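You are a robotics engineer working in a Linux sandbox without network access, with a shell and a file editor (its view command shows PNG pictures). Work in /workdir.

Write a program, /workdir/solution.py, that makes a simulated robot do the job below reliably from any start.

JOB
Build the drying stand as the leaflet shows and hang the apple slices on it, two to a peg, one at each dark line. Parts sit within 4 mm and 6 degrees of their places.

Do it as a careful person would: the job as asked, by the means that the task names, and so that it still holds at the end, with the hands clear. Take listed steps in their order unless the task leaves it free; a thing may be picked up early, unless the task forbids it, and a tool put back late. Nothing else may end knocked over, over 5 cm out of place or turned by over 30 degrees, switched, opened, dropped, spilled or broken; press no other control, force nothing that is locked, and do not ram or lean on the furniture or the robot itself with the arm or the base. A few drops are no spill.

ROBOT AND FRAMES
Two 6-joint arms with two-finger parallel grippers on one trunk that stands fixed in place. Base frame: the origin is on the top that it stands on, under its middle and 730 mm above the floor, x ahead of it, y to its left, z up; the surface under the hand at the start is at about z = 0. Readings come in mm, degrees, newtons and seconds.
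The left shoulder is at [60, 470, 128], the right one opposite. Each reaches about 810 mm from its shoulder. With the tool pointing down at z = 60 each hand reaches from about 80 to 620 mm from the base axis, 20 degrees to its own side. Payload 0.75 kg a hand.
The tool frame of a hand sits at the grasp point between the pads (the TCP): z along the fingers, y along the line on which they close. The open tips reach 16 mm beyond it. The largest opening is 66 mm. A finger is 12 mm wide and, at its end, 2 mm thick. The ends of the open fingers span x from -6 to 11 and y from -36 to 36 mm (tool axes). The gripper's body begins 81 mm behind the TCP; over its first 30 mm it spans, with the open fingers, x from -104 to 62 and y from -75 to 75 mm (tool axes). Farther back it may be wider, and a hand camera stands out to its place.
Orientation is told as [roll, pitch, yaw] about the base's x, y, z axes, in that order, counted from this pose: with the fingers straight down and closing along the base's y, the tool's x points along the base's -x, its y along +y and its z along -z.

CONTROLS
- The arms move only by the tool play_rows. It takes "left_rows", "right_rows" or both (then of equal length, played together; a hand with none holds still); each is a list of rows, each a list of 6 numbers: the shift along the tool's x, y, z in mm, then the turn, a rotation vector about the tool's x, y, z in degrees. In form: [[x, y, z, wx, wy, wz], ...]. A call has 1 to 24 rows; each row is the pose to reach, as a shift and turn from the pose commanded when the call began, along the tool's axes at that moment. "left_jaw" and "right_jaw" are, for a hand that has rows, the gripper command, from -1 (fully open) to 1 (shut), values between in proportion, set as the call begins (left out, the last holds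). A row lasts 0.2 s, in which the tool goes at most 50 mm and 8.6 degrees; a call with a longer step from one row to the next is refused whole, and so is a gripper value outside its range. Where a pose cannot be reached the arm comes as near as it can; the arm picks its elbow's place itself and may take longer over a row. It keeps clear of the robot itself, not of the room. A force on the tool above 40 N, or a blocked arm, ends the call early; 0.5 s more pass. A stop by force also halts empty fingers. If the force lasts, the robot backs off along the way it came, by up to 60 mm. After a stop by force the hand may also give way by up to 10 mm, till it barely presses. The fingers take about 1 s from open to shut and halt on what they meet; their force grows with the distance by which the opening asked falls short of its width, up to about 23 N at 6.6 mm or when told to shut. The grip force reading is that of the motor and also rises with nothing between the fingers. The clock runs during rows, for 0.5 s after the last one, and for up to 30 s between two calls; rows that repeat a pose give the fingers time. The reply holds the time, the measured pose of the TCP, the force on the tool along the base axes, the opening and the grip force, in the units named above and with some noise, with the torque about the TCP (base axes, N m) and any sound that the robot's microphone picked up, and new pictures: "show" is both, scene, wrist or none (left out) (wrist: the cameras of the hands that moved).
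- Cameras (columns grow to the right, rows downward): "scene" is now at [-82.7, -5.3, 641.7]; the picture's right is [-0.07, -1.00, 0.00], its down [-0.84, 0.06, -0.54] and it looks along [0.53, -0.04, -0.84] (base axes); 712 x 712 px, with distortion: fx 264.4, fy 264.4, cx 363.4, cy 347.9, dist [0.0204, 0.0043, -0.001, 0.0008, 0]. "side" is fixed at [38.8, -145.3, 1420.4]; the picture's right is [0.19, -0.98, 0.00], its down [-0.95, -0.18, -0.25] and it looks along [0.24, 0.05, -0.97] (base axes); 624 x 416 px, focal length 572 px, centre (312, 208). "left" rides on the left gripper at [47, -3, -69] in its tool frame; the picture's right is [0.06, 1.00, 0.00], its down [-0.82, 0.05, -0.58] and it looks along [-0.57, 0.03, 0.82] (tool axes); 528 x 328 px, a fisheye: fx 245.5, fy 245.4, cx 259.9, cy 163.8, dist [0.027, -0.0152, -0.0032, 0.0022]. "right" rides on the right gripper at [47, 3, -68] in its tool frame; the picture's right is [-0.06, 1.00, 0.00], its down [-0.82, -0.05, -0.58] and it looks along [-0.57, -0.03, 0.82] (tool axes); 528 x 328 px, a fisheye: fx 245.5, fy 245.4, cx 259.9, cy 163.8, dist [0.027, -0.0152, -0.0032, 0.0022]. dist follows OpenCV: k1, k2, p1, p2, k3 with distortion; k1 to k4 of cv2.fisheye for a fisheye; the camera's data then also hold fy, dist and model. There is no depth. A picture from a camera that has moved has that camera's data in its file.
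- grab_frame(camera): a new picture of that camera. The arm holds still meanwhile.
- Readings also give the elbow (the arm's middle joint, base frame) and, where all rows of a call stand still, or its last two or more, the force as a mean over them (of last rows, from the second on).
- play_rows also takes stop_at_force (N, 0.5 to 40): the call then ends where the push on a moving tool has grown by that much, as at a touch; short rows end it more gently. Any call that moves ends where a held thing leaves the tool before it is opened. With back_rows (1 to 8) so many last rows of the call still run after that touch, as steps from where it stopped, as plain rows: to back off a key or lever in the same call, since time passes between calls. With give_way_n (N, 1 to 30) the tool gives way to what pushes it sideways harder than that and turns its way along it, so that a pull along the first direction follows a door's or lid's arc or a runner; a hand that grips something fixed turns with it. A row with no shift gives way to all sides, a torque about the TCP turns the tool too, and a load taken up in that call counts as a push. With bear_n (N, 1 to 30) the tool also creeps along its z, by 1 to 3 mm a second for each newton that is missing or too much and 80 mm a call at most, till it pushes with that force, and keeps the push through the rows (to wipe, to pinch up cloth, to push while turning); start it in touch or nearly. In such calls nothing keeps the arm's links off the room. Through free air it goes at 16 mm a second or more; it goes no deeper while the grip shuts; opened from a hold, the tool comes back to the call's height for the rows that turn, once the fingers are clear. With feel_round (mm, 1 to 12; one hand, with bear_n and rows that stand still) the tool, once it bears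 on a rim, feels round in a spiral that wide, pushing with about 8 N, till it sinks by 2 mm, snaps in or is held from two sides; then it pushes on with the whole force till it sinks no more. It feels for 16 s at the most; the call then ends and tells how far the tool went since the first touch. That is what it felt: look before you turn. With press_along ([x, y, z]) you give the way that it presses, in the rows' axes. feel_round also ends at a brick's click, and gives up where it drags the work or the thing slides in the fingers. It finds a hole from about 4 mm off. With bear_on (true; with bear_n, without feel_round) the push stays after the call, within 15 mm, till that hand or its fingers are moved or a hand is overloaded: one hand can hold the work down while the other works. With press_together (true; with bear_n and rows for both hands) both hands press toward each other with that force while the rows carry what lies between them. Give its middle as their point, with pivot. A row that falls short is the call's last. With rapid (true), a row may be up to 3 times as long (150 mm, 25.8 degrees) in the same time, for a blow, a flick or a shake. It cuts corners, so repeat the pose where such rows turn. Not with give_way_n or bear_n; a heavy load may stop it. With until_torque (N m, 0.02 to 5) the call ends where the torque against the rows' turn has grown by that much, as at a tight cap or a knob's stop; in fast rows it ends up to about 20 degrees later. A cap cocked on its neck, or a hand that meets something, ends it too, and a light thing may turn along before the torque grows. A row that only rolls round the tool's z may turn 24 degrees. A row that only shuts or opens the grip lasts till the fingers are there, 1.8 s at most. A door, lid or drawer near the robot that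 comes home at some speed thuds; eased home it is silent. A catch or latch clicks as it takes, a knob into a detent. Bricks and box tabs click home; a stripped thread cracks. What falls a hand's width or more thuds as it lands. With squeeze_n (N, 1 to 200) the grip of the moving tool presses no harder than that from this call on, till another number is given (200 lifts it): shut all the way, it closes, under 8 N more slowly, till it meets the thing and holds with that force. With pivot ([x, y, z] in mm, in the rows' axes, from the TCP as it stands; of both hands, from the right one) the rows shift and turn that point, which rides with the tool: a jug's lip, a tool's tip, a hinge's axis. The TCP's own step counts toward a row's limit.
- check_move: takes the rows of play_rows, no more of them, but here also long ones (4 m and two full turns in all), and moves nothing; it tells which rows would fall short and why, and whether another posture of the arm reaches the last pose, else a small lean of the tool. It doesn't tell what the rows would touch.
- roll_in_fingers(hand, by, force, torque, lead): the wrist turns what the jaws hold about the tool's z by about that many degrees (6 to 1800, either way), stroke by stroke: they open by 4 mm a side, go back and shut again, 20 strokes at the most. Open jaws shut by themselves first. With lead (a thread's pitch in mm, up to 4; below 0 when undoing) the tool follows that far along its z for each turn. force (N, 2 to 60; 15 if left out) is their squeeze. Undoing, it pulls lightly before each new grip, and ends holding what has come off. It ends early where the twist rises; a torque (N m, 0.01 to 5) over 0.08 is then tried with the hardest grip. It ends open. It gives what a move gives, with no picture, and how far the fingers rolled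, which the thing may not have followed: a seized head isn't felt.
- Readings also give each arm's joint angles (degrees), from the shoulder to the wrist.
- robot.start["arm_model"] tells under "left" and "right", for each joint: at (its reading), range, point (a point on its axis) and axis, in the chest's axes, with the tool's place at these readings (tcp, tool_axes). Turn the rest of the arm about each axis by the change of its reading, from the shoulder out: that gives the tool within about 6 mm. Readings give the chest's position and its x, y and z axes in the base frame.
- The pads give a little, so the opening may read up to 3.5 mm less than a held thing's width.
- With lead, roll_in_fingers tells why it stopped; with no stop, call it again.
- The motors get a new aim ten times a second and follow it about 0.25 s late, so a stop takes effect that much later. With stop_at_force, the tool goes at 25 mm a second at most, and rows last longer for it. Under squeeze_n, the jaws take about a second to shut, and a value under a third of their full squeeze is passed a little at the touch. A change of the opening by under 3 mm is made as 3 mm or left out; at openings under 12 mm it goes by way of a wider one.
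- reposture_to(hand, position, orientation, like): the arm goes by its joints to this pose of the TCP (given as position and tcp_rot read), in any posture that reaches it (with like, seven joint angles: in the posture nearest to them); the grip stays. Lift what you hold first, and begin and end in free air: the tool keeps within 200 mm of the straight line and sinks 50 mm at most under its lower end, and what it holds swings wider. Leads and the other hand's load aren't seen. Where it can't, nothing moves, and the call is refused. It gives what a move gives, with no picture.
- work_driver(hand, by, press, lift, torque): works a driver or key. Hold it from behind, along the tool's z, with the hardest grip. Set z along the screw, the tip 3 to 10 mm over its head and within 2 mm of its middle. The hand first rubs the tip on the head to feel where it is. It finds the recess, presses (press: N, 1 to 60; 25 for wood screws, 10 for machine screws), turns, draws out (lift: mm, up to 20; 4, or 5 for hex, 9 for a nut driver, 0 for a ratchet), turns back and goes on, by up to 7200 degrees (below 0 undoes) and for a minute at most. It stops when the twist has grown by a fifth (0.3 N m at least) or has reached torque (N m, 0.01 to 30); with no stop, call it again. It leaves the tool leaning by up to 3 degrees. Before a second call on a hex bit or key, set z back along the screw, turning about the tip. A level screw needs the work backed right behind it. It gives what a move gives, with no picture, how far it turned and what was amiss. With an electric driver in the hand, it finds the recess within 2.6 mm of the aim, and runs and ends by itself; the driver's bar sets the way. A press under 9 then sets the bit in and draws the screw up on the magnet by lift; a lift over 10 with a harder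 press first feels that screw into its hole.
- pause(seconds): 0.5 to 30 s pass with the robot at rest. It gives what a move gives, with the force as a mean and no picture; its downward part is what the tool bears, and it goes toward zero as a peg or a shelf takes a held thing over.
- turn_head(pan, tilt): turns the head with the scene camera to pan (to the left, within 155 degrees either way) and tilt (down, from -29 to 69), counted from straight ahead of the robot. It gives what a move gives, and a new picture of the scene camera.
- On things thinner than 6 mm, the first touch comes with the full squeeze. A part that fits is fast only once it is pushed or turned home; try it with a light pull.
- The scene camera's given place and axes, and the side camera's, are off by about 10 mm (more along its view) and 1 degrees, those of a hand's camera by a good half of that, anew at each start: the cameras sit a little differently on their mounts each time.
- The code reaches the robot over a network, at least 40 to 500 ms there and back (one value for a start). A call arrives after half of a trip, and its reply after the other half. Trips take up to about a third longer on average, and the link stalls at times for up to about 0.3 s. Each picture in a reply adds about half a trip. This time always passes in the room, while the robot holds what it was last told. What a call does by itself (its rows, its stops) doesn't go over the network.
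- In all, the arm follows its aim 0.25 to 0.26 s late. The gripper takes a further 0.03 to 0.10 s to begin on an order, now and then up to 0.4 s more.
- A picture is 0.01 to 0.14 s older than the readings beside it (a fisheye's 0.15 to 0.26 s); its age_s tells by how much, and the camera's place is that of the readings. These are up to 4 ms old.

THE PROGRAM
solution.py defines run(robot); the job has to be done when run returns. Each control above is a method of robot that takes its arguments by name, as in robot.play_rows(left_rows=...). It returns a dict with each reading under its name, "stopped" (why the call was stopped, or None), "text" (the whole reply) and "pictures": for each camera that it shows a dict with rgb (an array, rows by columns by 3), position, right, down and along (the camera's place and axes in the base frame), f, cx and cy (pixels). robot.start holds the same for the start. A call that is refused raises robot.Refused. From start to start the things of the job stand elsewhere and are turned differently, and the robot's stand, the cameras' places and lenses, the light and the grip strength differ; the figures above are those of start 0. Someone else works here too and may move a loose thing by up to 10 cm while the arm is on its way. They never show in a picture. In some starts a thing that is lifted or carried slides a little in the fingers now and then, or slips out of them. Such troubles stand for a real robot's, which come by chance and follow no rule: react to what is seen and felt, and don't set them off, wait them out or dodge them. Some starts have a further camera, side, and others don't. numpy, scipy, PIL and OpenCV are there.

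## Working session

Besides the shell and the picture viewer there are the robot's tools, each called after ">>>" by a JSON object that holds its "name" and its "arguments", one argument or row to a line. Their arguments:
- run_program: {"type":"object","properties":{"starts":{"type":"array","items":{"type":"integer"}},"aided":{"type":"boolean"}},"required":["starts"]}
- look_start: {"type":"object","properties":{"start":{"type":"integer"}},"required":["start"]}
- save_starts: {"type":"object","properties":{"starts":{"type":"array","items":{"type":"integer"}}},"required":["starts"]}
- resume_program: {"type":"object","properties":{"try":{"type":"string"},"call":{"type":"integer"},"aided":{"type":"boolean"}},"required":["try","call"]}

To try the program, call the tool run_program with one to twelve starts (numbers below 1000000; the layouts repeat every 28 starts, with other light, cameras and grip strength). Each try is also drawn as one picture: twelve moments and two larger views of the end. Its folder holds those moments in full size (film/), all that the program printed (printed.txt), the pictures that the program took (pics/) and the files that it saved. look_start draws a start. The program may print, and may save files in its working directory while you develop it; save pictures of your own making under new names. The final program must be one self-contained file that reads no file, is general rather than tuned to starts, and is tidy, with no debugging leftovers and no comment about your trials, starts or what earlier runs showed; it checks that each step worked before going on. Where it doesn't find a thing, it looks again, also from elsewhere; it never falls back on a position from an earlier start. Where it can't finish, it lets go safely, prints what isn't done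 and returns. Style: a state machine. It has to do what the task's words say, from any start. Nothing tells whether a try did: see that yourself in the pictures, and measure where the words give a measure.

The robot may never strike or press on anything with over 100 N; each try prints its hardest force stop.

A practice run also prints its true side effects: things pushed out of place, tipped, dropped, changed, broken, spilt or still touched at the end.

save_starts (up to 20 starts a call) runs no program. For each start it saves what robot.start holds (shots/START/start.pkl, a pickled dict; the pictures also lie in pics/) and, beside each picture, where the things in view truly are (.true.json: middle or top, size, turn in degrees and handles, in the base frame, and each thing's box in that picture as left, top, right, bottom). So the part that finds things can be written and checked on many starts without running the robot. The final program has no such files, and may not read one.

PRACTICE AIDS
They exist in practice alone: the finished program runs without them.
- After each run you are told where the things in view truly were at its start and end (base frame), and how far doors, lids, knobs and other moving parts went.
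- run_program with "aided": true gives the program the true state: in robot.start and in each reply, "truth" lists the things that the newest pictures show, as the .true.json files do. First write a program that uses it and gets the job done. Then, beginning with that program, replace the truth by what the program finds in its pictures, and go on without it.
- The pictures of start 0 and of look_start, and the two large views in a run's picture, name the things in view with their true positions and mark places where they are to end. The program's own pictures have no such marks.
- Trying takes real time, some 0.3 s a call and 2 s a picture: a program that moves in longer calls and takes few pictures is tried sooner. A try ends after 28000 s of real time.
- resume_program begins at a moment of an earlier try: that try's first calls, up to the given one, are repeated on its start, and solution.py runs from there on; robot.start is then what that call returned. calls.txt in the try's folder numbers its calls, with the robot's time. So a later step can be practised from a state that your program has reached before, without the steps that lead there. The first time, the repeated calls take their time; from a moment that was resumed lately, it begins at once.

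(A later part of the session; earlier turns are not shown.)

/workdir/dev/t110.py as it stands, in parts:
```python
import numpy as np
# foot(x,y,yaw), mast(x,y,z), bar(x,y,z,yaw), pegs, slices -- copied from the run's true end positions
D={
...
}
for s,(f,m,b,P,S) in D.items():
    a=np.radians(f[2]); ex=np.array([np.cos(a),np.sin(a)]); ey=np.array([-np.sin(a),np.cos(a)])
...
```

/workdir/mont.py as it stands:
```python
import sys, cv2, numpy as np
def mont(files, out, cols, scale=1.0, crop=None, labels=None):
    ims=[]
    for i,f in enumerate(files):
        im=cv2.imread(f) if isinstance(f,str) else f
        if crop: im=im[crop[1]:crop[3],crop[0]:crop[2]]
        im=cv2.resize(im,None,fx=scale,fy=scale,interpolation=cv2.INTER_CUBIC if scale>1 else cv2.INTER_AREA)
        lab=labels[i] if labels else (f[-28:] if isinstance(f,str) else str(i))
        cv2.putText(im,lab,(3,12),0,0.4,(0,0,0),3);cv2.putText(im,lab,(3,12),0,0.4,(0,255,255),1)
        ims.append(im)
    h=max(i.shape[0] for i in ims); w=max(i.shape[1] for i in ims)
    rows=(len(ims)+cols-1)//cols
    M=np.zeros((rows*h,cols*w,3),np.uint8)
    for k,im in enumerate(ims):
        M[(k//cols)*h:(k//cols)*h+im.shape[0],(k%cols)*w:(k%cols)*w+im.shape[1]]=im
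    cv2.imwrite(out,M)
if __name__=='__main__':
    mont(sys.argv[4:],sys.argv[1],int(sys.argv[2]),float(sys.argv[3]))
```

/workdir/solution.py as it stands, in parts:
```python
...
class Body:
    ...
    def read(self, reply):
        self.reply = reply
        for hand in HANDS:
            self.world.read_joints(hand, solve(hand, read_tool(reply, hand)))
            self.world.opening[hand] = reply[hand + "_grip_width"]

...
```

```bash
cd /workdir
python - <<'E'
src=open('dev/t110.py').read()
new='''D={
200:((467,-132,-2),(469,-78,97),(469,-80,155,178),[(340,-132,148),(421,-135,148),(514,-139,148),(590,-142,148)],[(591,-132,143),(421,-126,143),(514,-131,143),(339,-123,143),(587,-178,138),(419,-173,138),(514,-175,138),(337,-169,138)]),
201:((413,-188,-179),(413,-241,97),(413,-239,155,1),[(286,-185,148),(368,-183,148),(457,-181,148),(539,-180,148)],[(367,-191,143),(286,-193,143),(539,-189,143),(456,-192,143),(368,-147,138),(540,-142,138),(285,-149,138),(456,-146,138)]),
202:((444,-126,-84),(497,-121,97),(496,-121,155,-84),[(451,-252,148),(443,-170,148),(435,-84,148),(427,-4,148)],[(436,-1,143),(453,-168,143),(446,-84,143),(461,-251,143),(389,-9,138),(407,-172,138),(398,-89,138),(416,-254,138)]),
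203:((392,-165,166),(378,-217,97),(378,-215,155,-14),[(272,-129,148),(350,-149,148),(434,-170,148),(513,-190,148)],[(348,-159,143),(510,-200,143),(270,-138,143),(431,-181,143),(360,-114,138),(521,-154,138),(281,-94,138),(441,-134,138)]),
204:((533,-207,-167),(545,-259,97),(544,-258,155,-167),[(411,-230,148),(489,-211,148),(577,-192,148),(652,-173,148)],[(491,-220,143),(653,-183,143),(412,-239,143),(580,-200,143),(482,-177,138),(643,-138,138),(404,-196,138),(569,-157,138)]),
205:((413,-177,-94),(466,-181,97),(465,-181,155,86),[(398,-302,148),(404,-223,148),(411,-132,148),(416,-53,148)],[(423,-54,143),(413,-224,143),(420,-134,143),(408,-303,143),(379,-52,138),(367,-221,138),(372,-129,138),(362,-298,138)]),
206:((441,-90,-94),(494,-94,97),(492,-94,155,86),[(428,-214,148),(433,-133,148),(438,-45,148),(443,36,148)],[(452,34,143),(441,-133,143),(447,-46,143),(436,-214,143),(407,39,138),(397,-129,138),(401,-43,138),(391,-212,138)]),
207:((423,-174,179),(422,-228,97),(421,-226,155,-1),[(299,-166,148),(379,-168,148),(469,-170,148),(547,-172,148)],[(299,-176,143),(379,-178,143),(467,-181,143),(547,-180,143),(548,-134,138),(382,-132,138),(471,-133,138),(302,-128,138)]),
208:((315,-176,-88),(368,-174,97),(366,-174,155,-88),[(314,-300,148),(311,-222,148),(308,-133,148),(304,-49,148)],[(314,-49,143),(321,-220,143),(315,-133,143),(323,-299,143),(266,-49,138),(275,-224,138),(270,-137,138),(278,-302,138)]),
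209:((353,-129,86),(300,-126,97),(302,-126,155,86),[(349,-256,148),(356,-173,148),(363,-88,148),(369,-6,148)],[(385,-260,138),(400,-92,137),(347,-172,143),(340,-255,143),(359,-4,143),(392,-173,138),(354,-88,143),(407,-8,137)]),
210:((397,-158,104),(345,-172,97),(347,-172,155,104),[(432,-278,148),(414,-203,148),(391,-114,148),(372,-37,148)],[(363,-38,143),(404,-207,143),(382,-116,143),(423,-281,143),(408,-28,138),(451,-197,138),(426,-105,138),(467,-267,138)]),
211:((552,-181,-173),(558,-234,97),(557,-233,155,-173),[(427,-191,148),(507,-181,148),(596,-170,148),(674,-160,148)],[(508,-190,143),(676,-169,143),(427,-199,143),(598,-179,143),(504,-144,138),(669,-124,138),(423,-155,138),(591,-132,138)]),
212:((342,-53,0),(342,1,97),(342,-1,155,180),[(217,-57,148),(296,-58,148),(387,-58,148),(467,-60,148)],[(294,-95,138),(297,-51,143),(468,-97,138),(468,-52,143),(217,-93,138),(218,-49,143),(388,-95,138),(387,-49,143)]),
213:((363,-134,-96),(416,-139,97),(414,-140,155,-96),[(344,-258,148),(353,-179,148),(362,-87,148),(370,-9,148)],[(380,-10,143),(362,-181,143),(371,-88,143),(354,-260,143),(334,-4,138),(316,-175,138),(326,-83,138),(309,-254,138)]),
214:((460,-133,-90),(514,-133,97),(512,-133,155,-90),[(455,-257,148),(455,-177,148),(455,-90,148),(456,-10,148)],[(462,-10,143),(465,-176,143),(465,-90,143),(464,-258,143),(419,-11,138),(418,-176,138),(418,-92,138),(418,-256,138)]),
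215:((528,-124,-3),(530,-70,97),(530,-72,155,177),[(401,-124,148),(480,-127,148),(571,-131,148),(651,-136,148)],[(652,-127,143),(480,-118,143),(572,-124,143),(401,-115,143),(650,-173,137),(479,-164,138),(567,-168,138),(398,-161,138)]),
}
'''
exec('import numpy as np\n'+new+src[src.index('for s,(f'):])
E
cat runs/046_start215/printed.txt | tail -3; cmp solution.py dev/built_044.py && echo same
```

```text
200 mast [ 0.1 -1. ] bar [ 0.1 -2. ] peg across/along max [2.1 0.7] slice along [-1.   0.   1.   0.  -0.9  1.  -1.   0.1] across max 1.7
201 mast [ 0.9 -2. ] bar [-0. -2.] peg across/along max [2.  0.8] slice along [ 1.  1.  0. -2. -1.  1. -1. -2.] across max 1.7
202 mast [ 0.6 -1.8] bar [-0.1 -1. ] peg across/along max [1.8 1.4] slice along [-0.3 -1.2 -1.9 -1.   1.3 -1.   0.3 -2. ] across max 2.0
203 mast [ 1.  -1.2] bar [ 0.5 -1.9] peg across/along max [1.9 0.8] slice along [-1.2 -1.4 -0.2 -2.4 -0.6 -0.1 -0.9 -0.4] across max 1.9
204 mast [ 0.  -1.6] bar [ 0.7 -1.2] peg across/along max [2.  1.5] slice along [-0.2 -1.   0.   0.5 -2.3 -0.9 -2.3 -1.1] across max 1.3
205 mast [ 0.3 -1.9] bar [ 0.1 -1. ] peg across/along max [1.2 1.4] slice along [ 1.9 -0.  -0.1 -1.  -0.   0.   2.1 -0.8] across max 1.6
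206 mast [ 0.3 -1.9] bar [ 0.1 -2. ] peg across/along max [2.  1.5] slice along [-0.1  1.  -0.   1.  -0.9 -0.8  0.   0. ] across max 1.5
207 mast [ 0.1 -1. ] bar [ 1. -2.] peg across/along max [2.  0.9] slice along [-1. -1. -2.  1.  1. -1.  0.  1.] across max 2.4
208 mast [-0.1 -2. ] bar [-0.1 -2. ] peg across/along max [2.1 0.6] slice along [-1.  -1.1  2.  -0.   1.  -1.   1.1 -1. ] across max 2.7
209 mast [-0.7 -1.9] bar [ 0.1 -2. ] peg across/along max [2.8 1.5] slice along [-0.8  0.2 -0.  -0.  -1.1 -1.1  0.   1. ] across max 2.5
210 mast [-1.  -1.2] bar [-0.5 -1.9] peg across/along max [1.6 0.5] slice along [ 0.  -1.7 -0.2 -0.5  0.1  0.4 -0.9 -0.4] across max 3.1
211 mast [ 0.5 -1.7] bar [ 0.9 -1.1] peg across/along max [1.7 1.2] slice along [-0.1 -0.2  1.1 -0.2  0.1 -0.7 -0.8  1.3] across max 1.5
212 mast [ 0. -1.] bar [ 0. -2.] peg across/along max [1. 2.] slice along [ 0.  2.  0.  1. -1.  1.  0.  0.] across max 2.0
213 mast [-0.6 -1.8] bar [ 1.2 -1.9] peg across/along max [2.3 0.5] slice along [-1.  -0.2 -0.1 -1.2 -0.7  0.2 -0.8 -1.8] across max 1.2
214 mast [ 0. -1.] bar [-0. -2.] peg across/along max [2. 1.] slice along [ 3. -1. -1.  0.  0.  0.  0.  0.] across max 2.0
215 mast [-0.8 -1. ] bar [ 0.1 -2. ] peg across/along max [2.1 1.7] slice along [-0.   0.   2.   0.   0.   0.   0.2  0.1] across max 2.1
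The stand is built and all slices hang at their lines.
same
```

View /workdir/runs/045_start201/film.png

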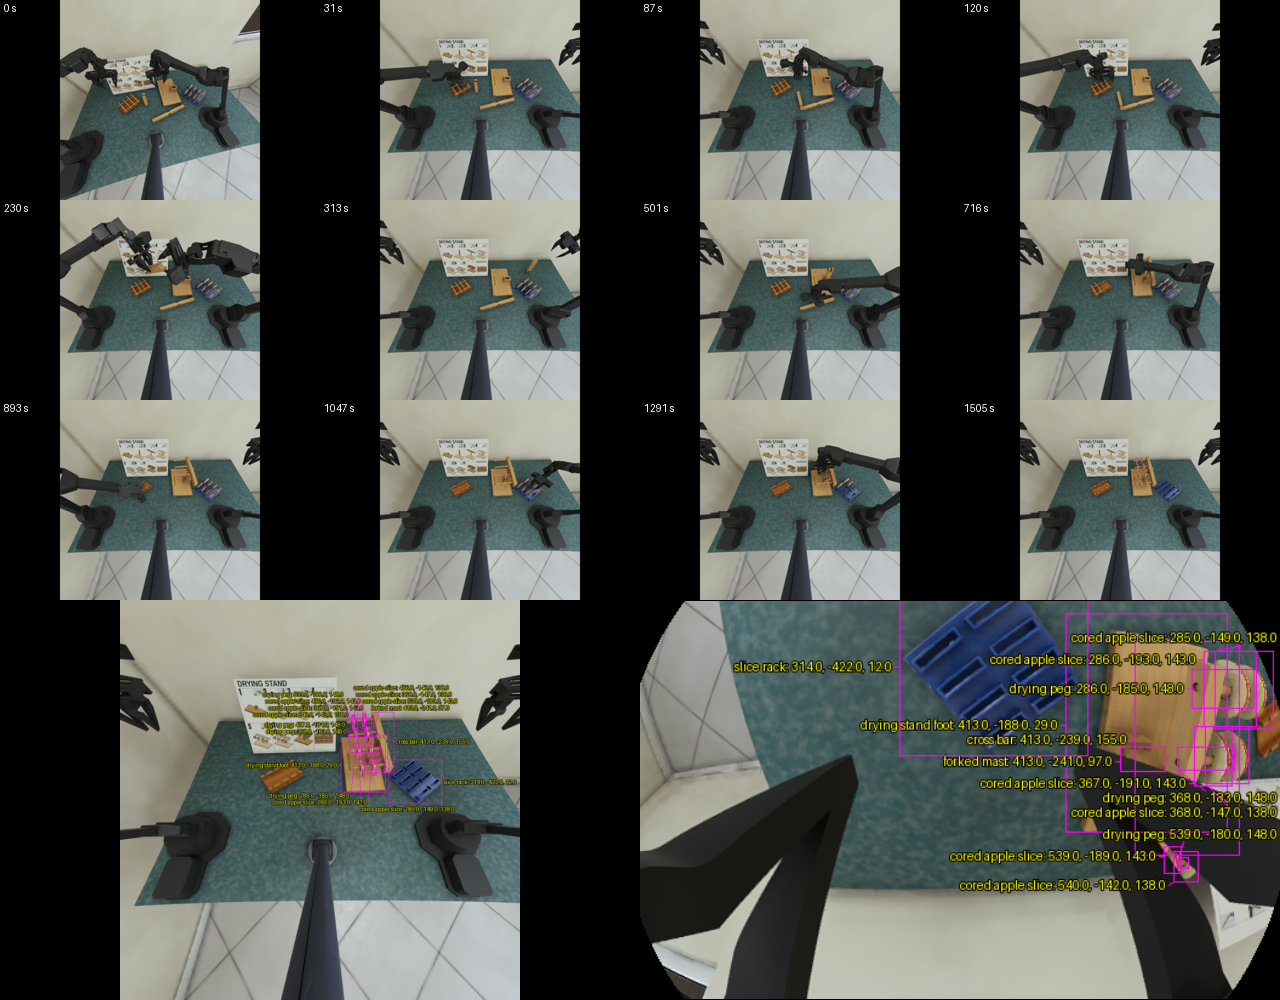

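View /workdir/runs/045_start205/film.png

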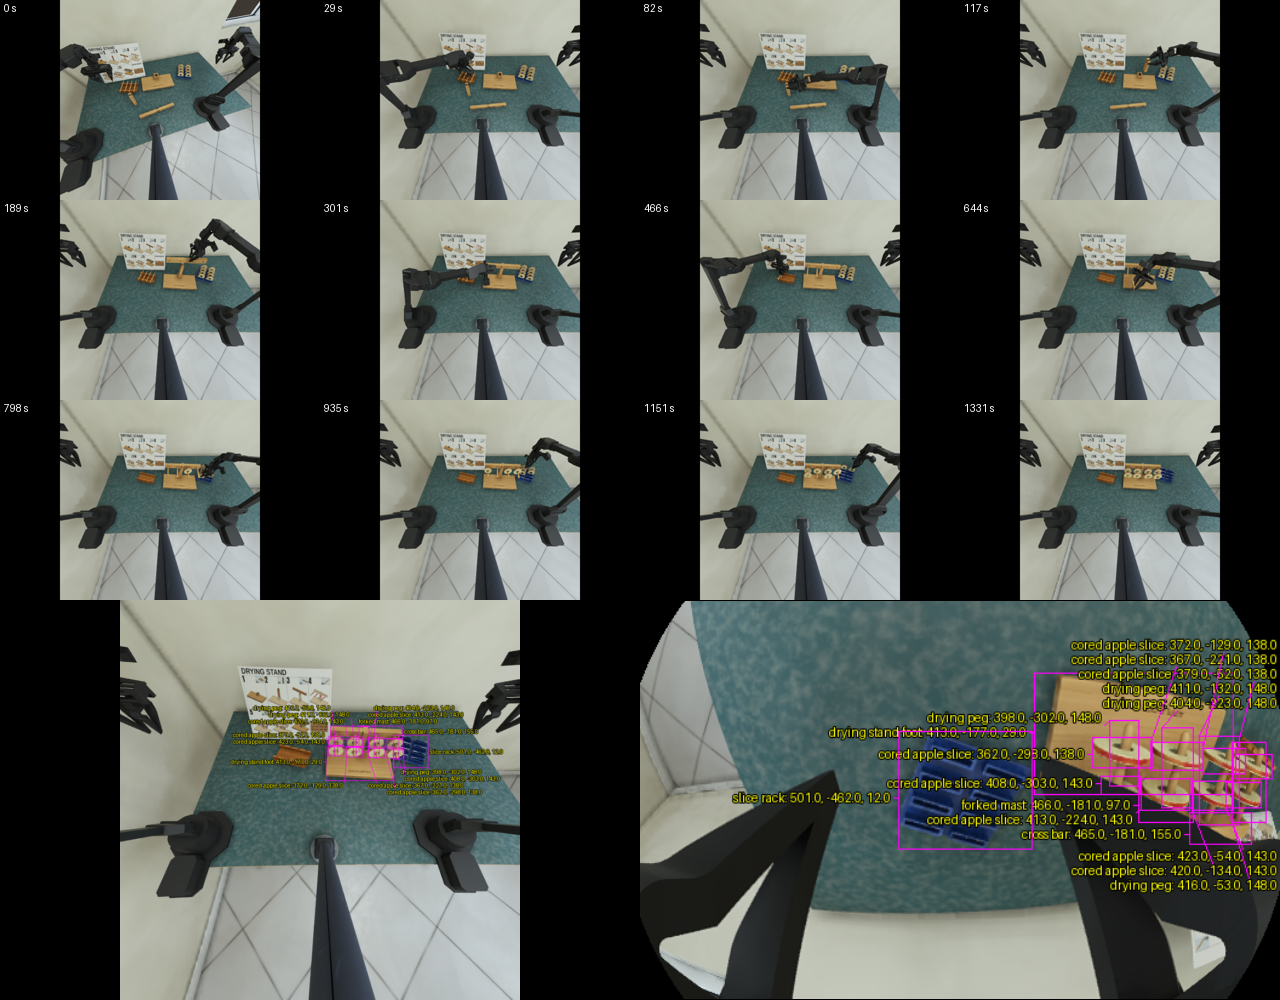

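View /workdir/runs/046_start209/film.png

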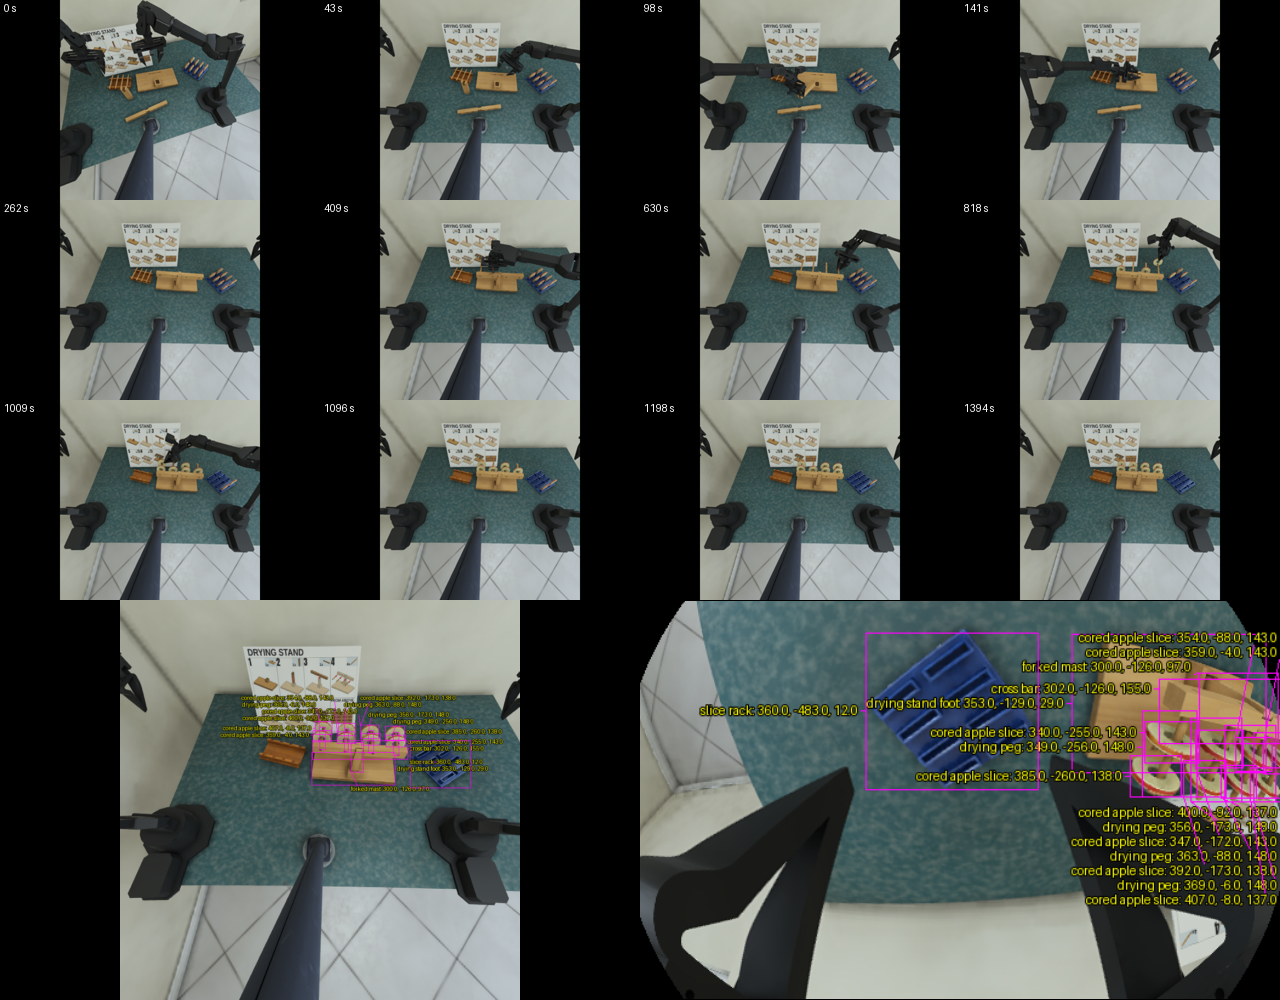

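View /workdir/runs/046_start212/film.png

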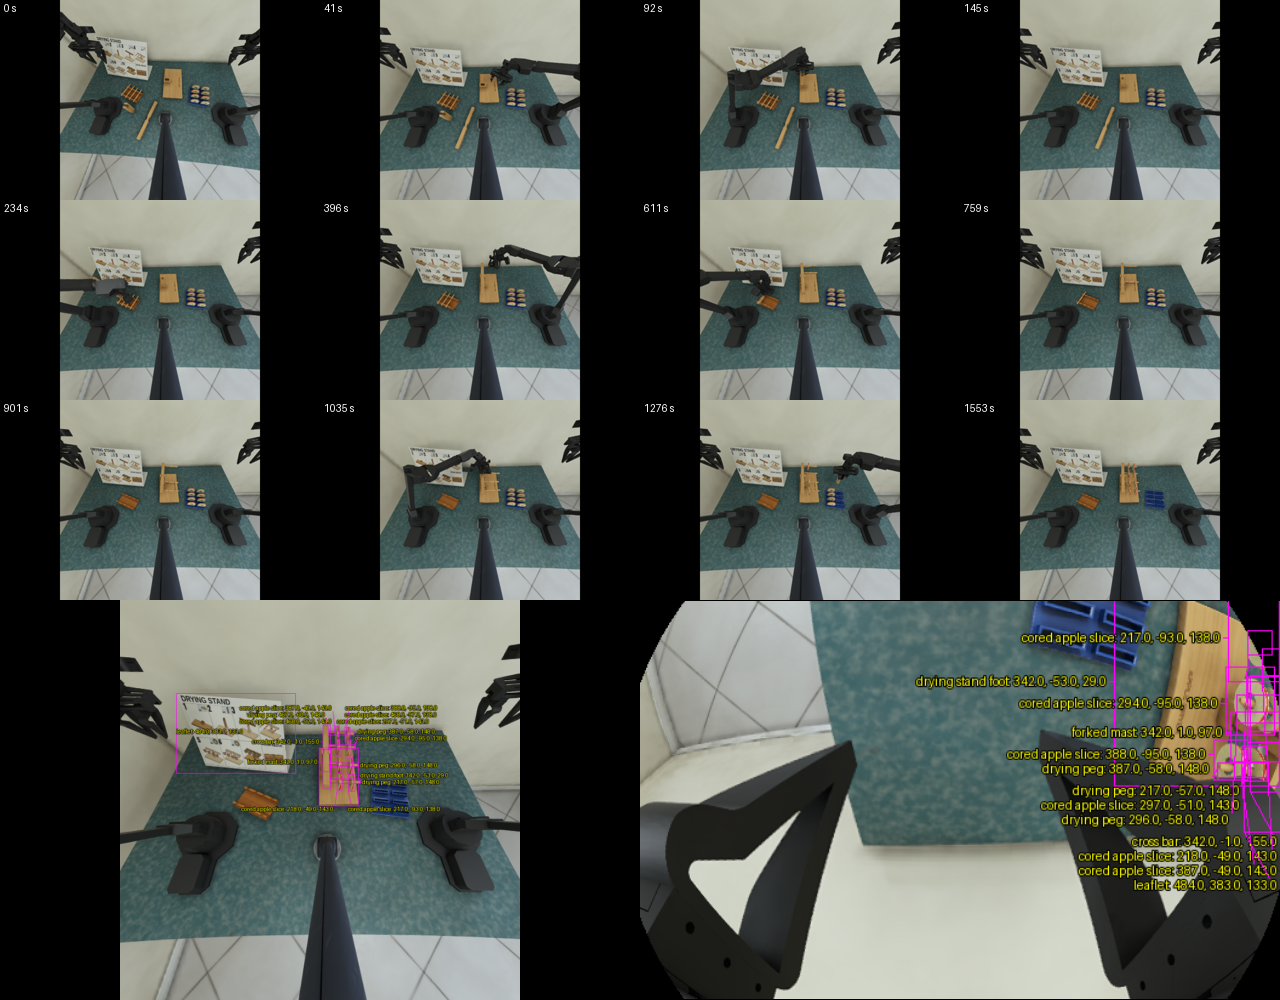

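```bash
cd /workdir; ls runs/046_start212/film; ls runs/046_start212/pics | grep scene.png; grep -n "grab_frame\|reposture" runs/046_start212/calls.txt; python - <<'E'
import glob,sys,cv2
sys.path.insert(0,'.')
from mont import mont
f=sorted(glob.glob('runs/046_start212/film/*.png'))[6:10]
print(cv2.imread(f[0]).shape)
s=cv2.imread(f[0]).shape[0]/712
mont(f,'v/a.png',4,1.9/s,crop=[int(x*s) for x in (320,200,490,400)],labels=[x[-12:] for x in f])
E
```

```text
00_0s.png
01_41s.png
02_92s.png
03_145s.png
04_234s.png
05_396s.png
06_611s.png
07_759s.png
08_901s.png
09_1035s.png
10_1276s.png
11_1553s.png
000_scene.png
006_scene.png
007_scene.png
084_scene.png
085_scene.png
121_scene.png
367_scene.png
397_scene.png
463_scene.png
473_scene.png
1:1 1.5 s reposture_to
3:3 4.5 s reposture_to
6:6 7.2 s grab_frame
64:64 144.7 s grab_frame
65:65 145.5 s grab_frame
95:95 244.1 s grab_frame
324:324 704.8 s grab_frame
353:353 758.9 s grab_frame
416:416 900.8 s grab_frame
426:426 930.0 s grab_frame
(400, 640, 3)
```

View /workdir/v/a.png

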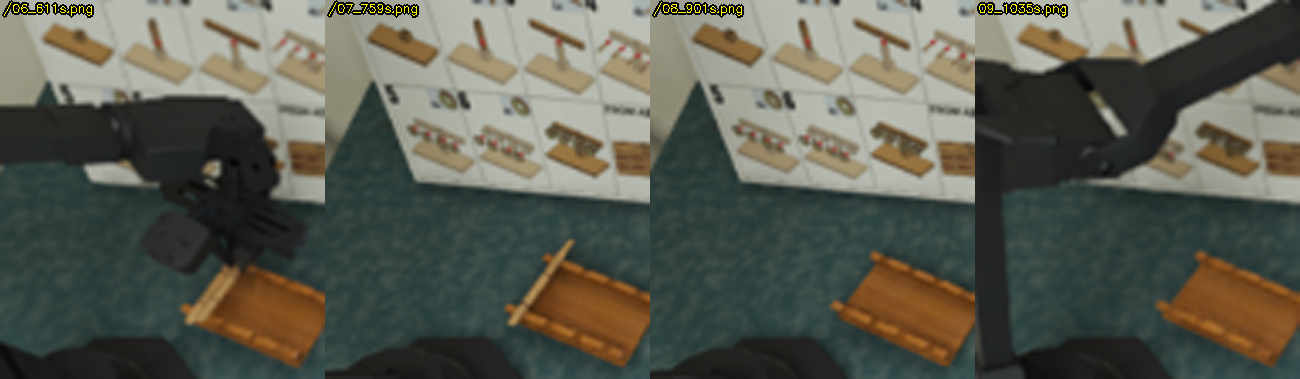

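```bash
cd /workdir; python - <<'E'
import glob,sys,cv2
sys.path.insert(0,'.')
from mont import mont
f=['runs/046_start212/pics/%s_scene.png'%n for n in ('367','397','463','473')]
mont(f,'v/a.png',4,2.2,crop=(320,210,465,400),labels=[x[-13:] for x in f])
E
ls runs/046_start212/pics | grep png | awk -F_ '$1>325 && $1<400' | tr '\n' ' '
```

```text
327_left.png 330_left.png 333_left.png 335_left.png 337_left.png 339_left.png 343_left.png 346_left.png 348_left.png 357_left.png 359_left.png 367_scene.png 370_left.png 372_left.png 375_left.png 377_left.png 384_left.png 386_left.png 397_scene.png 
```

View /workdir/v/a.png

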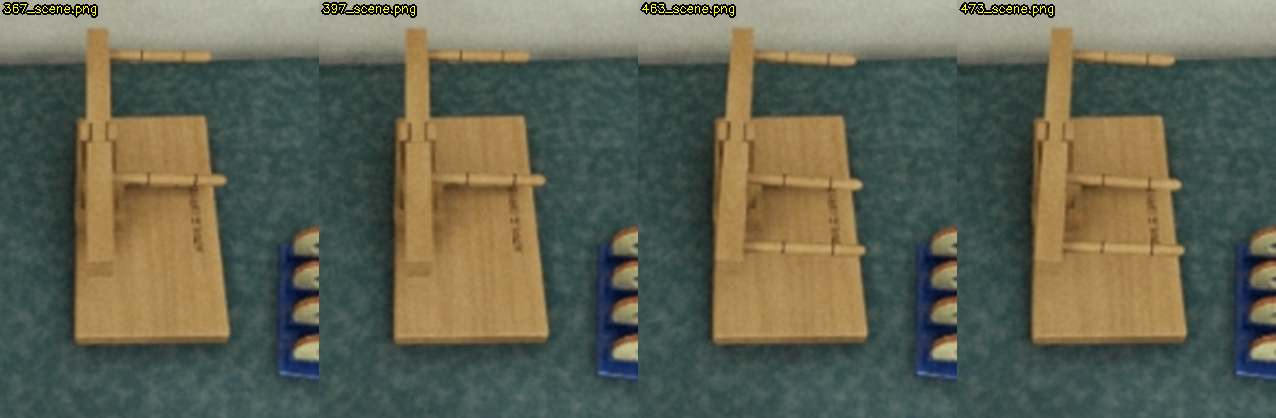

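```bash
cd /workdir; ls runs/046_start212/pics | grep png | awk -F_ '$1>200 && $1<520' | tr '\n' ' '; python - <<'E'
import glob,sys,cv2
sys.path.insert(0,'.')
from mont import mont
f=['runs/046_start212/pics/%s_scene.png'%n for n in ('367','463')]
mont(f,'v/a.png',2,1.3,crop=(110,180,610,560),labels=[x[-13:] for x in f])
f=sorted(glob.glob('runs/046_start212/pics/*.png'))
f=[x for x in f if 325<int(x.split('/')[-1][:3])<390 and 'scene' not in x]
mont(f[:16],'v/b.png',4,0.62,labels=[x[-13:] for x in f[:16]])
E
```

```text
203_right.png 206_right.png 209_right.png 211_right.png 213_right.png 218_right.png 222_left.png 224_left.png 235_left.png 239_left.png 244_right.png 246_right.png 257_right.png 261_right.png 263_right.png 266_right.png 271_right.png 274_right.png 278_right.png 281_right.png 284_right.png 289_right.png 291_right.png 293_right.png 295_right.png 300_right.png 305_left.png 307_left.png 315_left.png 318_left.png 320_left.png 323_left.png 327_left.png 330_left.png 333_left.png 335_left.png 337_left.png 339_left.png 343_left.png 346_left.png 348_left.png 357_left.png 359_left.png 367_scene.png 370_left.png 372_left.png 375_left.png 377_left.png 384_left.png 386_left.png 397_scene.png 401_left.png 404_left.png 408_left.png 410_left.png 419_left.png 423_left.png 425_left.png 428_left.png 431_left.png 433_left.png 435_left.png 438_left.png 442_left.png 446_right.png 449_right.png 451_right.png 453_right.png 455_right.png 463_scene.png 465_right.png 468_right.png 470_right.png 473_scene.png 475_right.png 477_right.png 479_right.png 482_right.png 484_right.png 491_right.png 496_right.png 499_left.png 501_left.png 511_left.png 513_left.png 515_left.png 518_left.png 
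```

View /workdir/v/a.png

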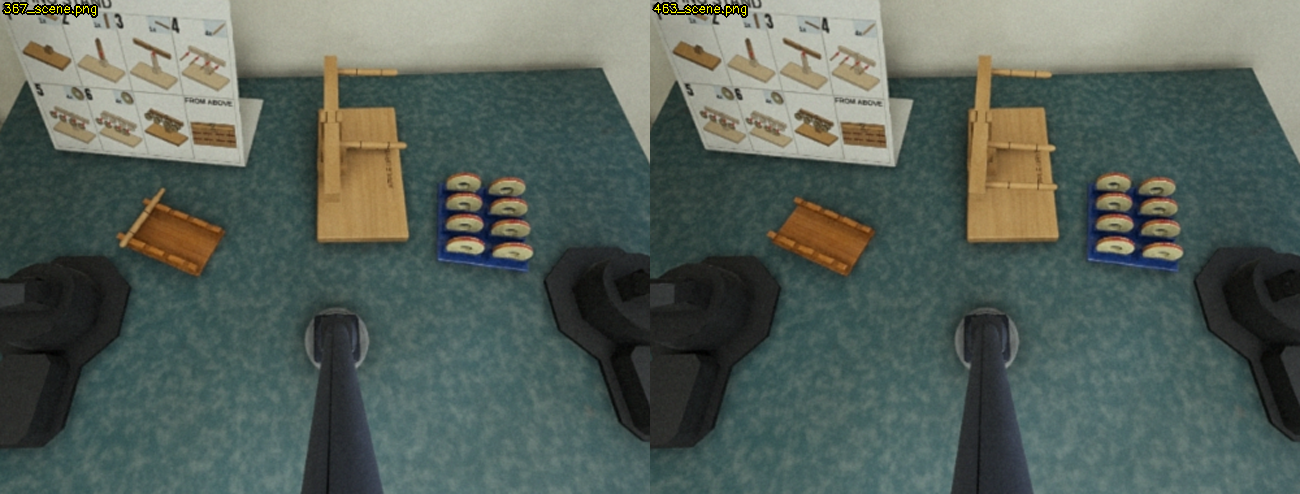

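View /workdir/v/b.png

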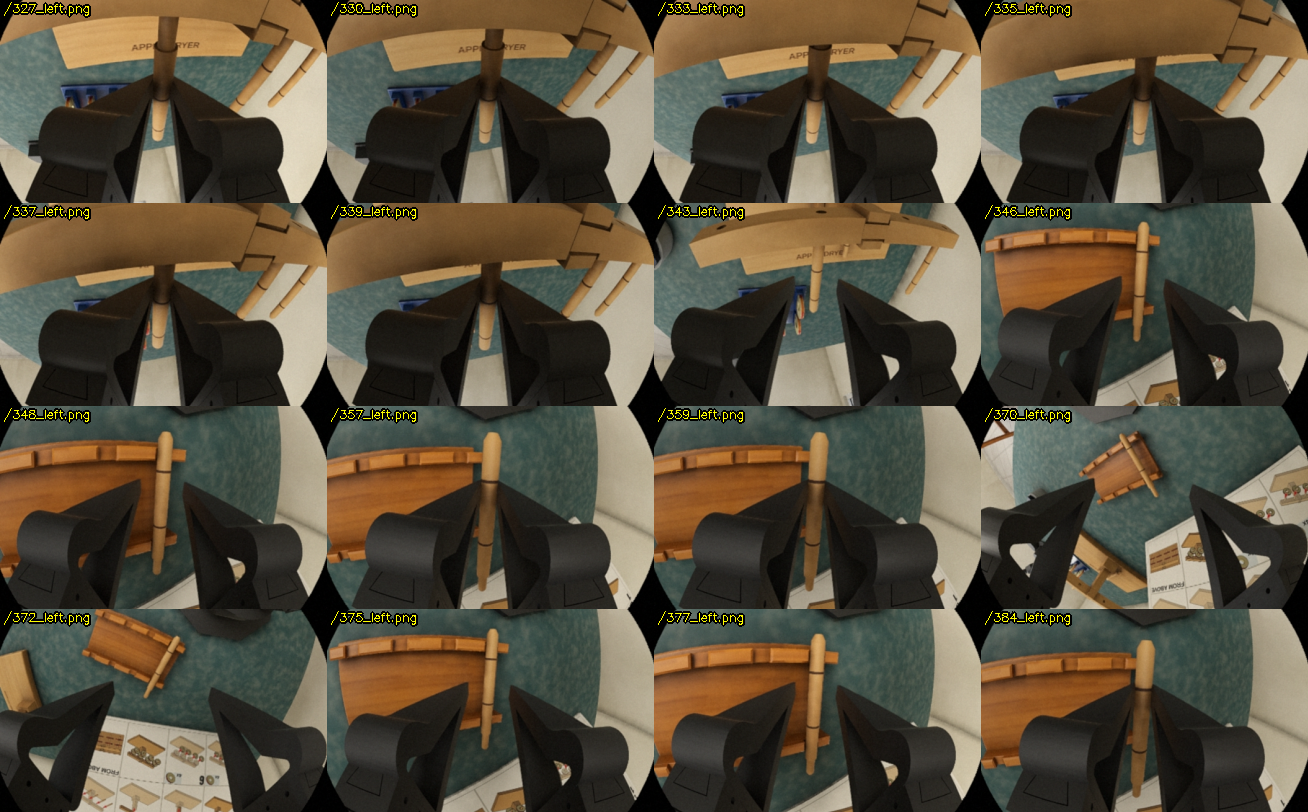

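```bash
cd /workdir; python - <<'E'
import glob,sys,cv2
sys.path.insert(0,'.')
from mont import mont
p='runs/046_start212/pics/'
f=[p+n+'.png' for n in ('323_left','335_left','339_left','343_left','475_right','477_right','479_right','482_right','491_right')]
mont(f,'v/a.png',3,0.85,labels=[x[-13:] for x in f])
E
sed -n 296,310p runs/046_start212/calls.txt; ls runs/046_start212/pics | grep -c json
```

```text
296 656.2 s play_rows
297 657.0 s play_rows
298 658.5 s play_rows
299 660.5 s play_rows
300 663.2 s play_rows
301 664.0 s play_rows
302 666.6 s play_rows
303 671.3 s play_rows
304 672.1 s play_rows
305 674.4 s play_rows
306 675.2 s play_rows
307 676.8 s play_rows
308 678.0 s play_rows
309 679.2 s play_rows
310 680.4 s play_rows
222
```

View /workdir/v/a.png

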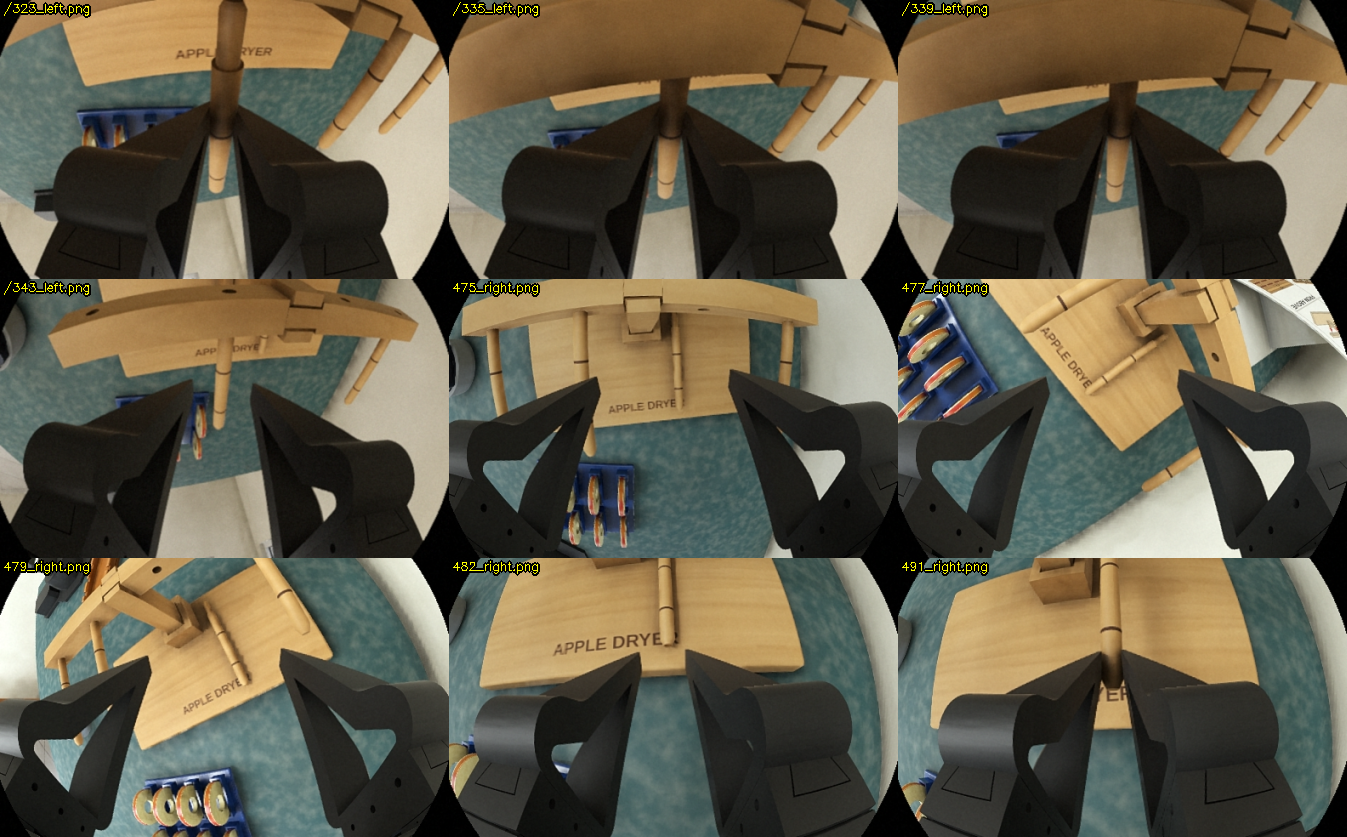

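```bash
cd /workdir; for d in runs/044_* runs/045_* runs/046_*; do n=$(grep -c grab_frame $d/calls.txt); t=$(grep -c Trouble $d/printed.txt); if [ $n -gt 1 ] || [ $t -gt 0 ]; then echo "$d head pictures: $n troubles: $t"; fi; done; python - <<'E'
import glob,sys,cv2
sys.path.insert(0,'.')
from mont import mont
f=sorted(glob.glob('runs/045_start201/pics/*scene.png'))[2:]
print(f)
mont(f[:6],'v/a.png',3,0.85,crop=(150,170,650,480),labels=[x[-13:] for x in f])
f=sorted(glob.glob('runs/046_start209/pics/*scene.png'))[3:]
print(f)
mont(f[::2][:3],'v/b.png',3,1.25,crop=(270,200,610,400),labels=[x[-13:] for x in f[::2]])
E
cmp solution.py dev/built_044.py && echo same
```

```text
runs/044_start190 head pictures: 3 troubles: 1
runs/044_start194 head pictures: 4 troubles: 4
runs/045_start201 head pictures: 4 troubles: 3
runs/045_start205 head pictures: 2 troubles: 1
runs/046_start209 head pictures: 7 troubles: 3
runs/046_start212 head pictures: 8 troubles: 3
['runs/045_start201/pics/007_scene.png', 'runs/045_start201/pics/059_scene.png', 'runs/045_start201/pics/060_scene.png', 'runs/045_start201/pics/144_scene.png']
['runs/046_start209/pics/556_scene.png', 'runs/046_start209/pics/557_scene.png', 'runs/046_start209/pics/575_scene.png', 'runs/046_start209/pics/576_scene.png', 'runs/046_start209/pics/624_scene.png', 'runs/046_start209/pics/625_scene.png']
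same
```

View /workdir/v/a.png

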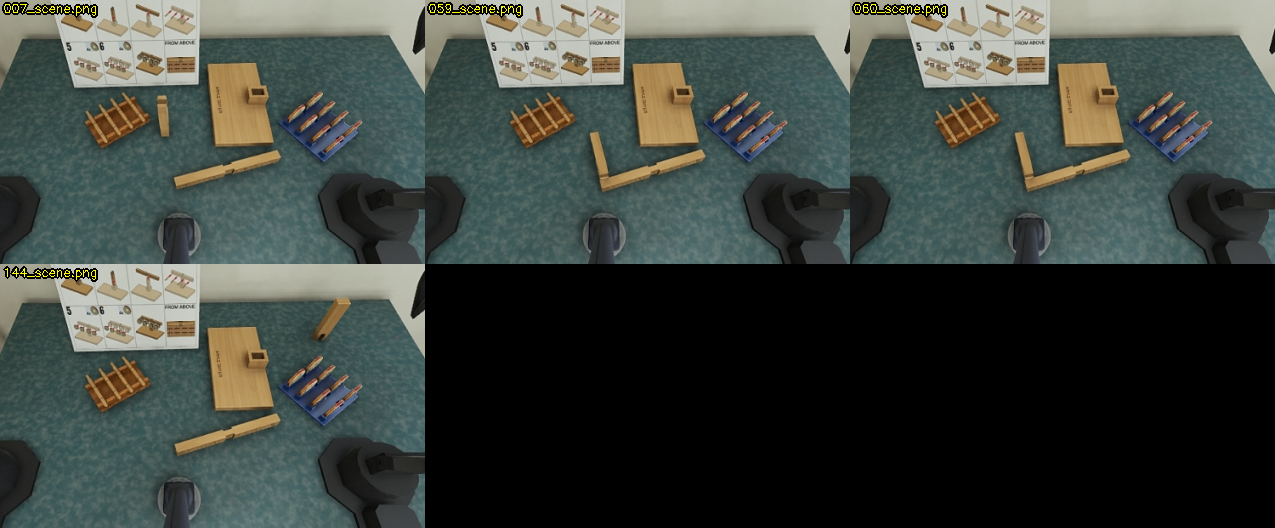

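View /workdir/v/b.png

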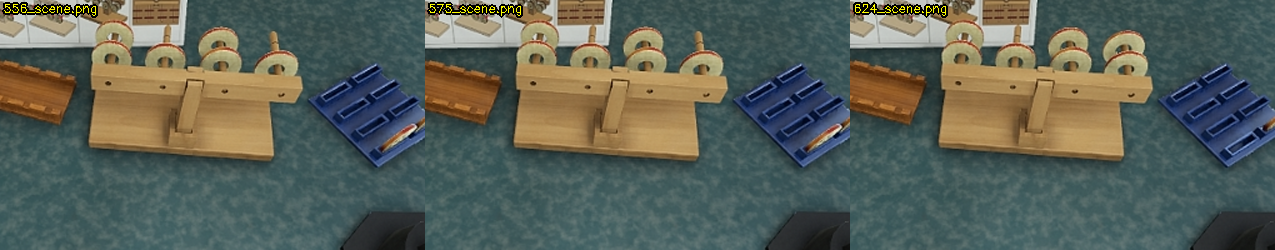

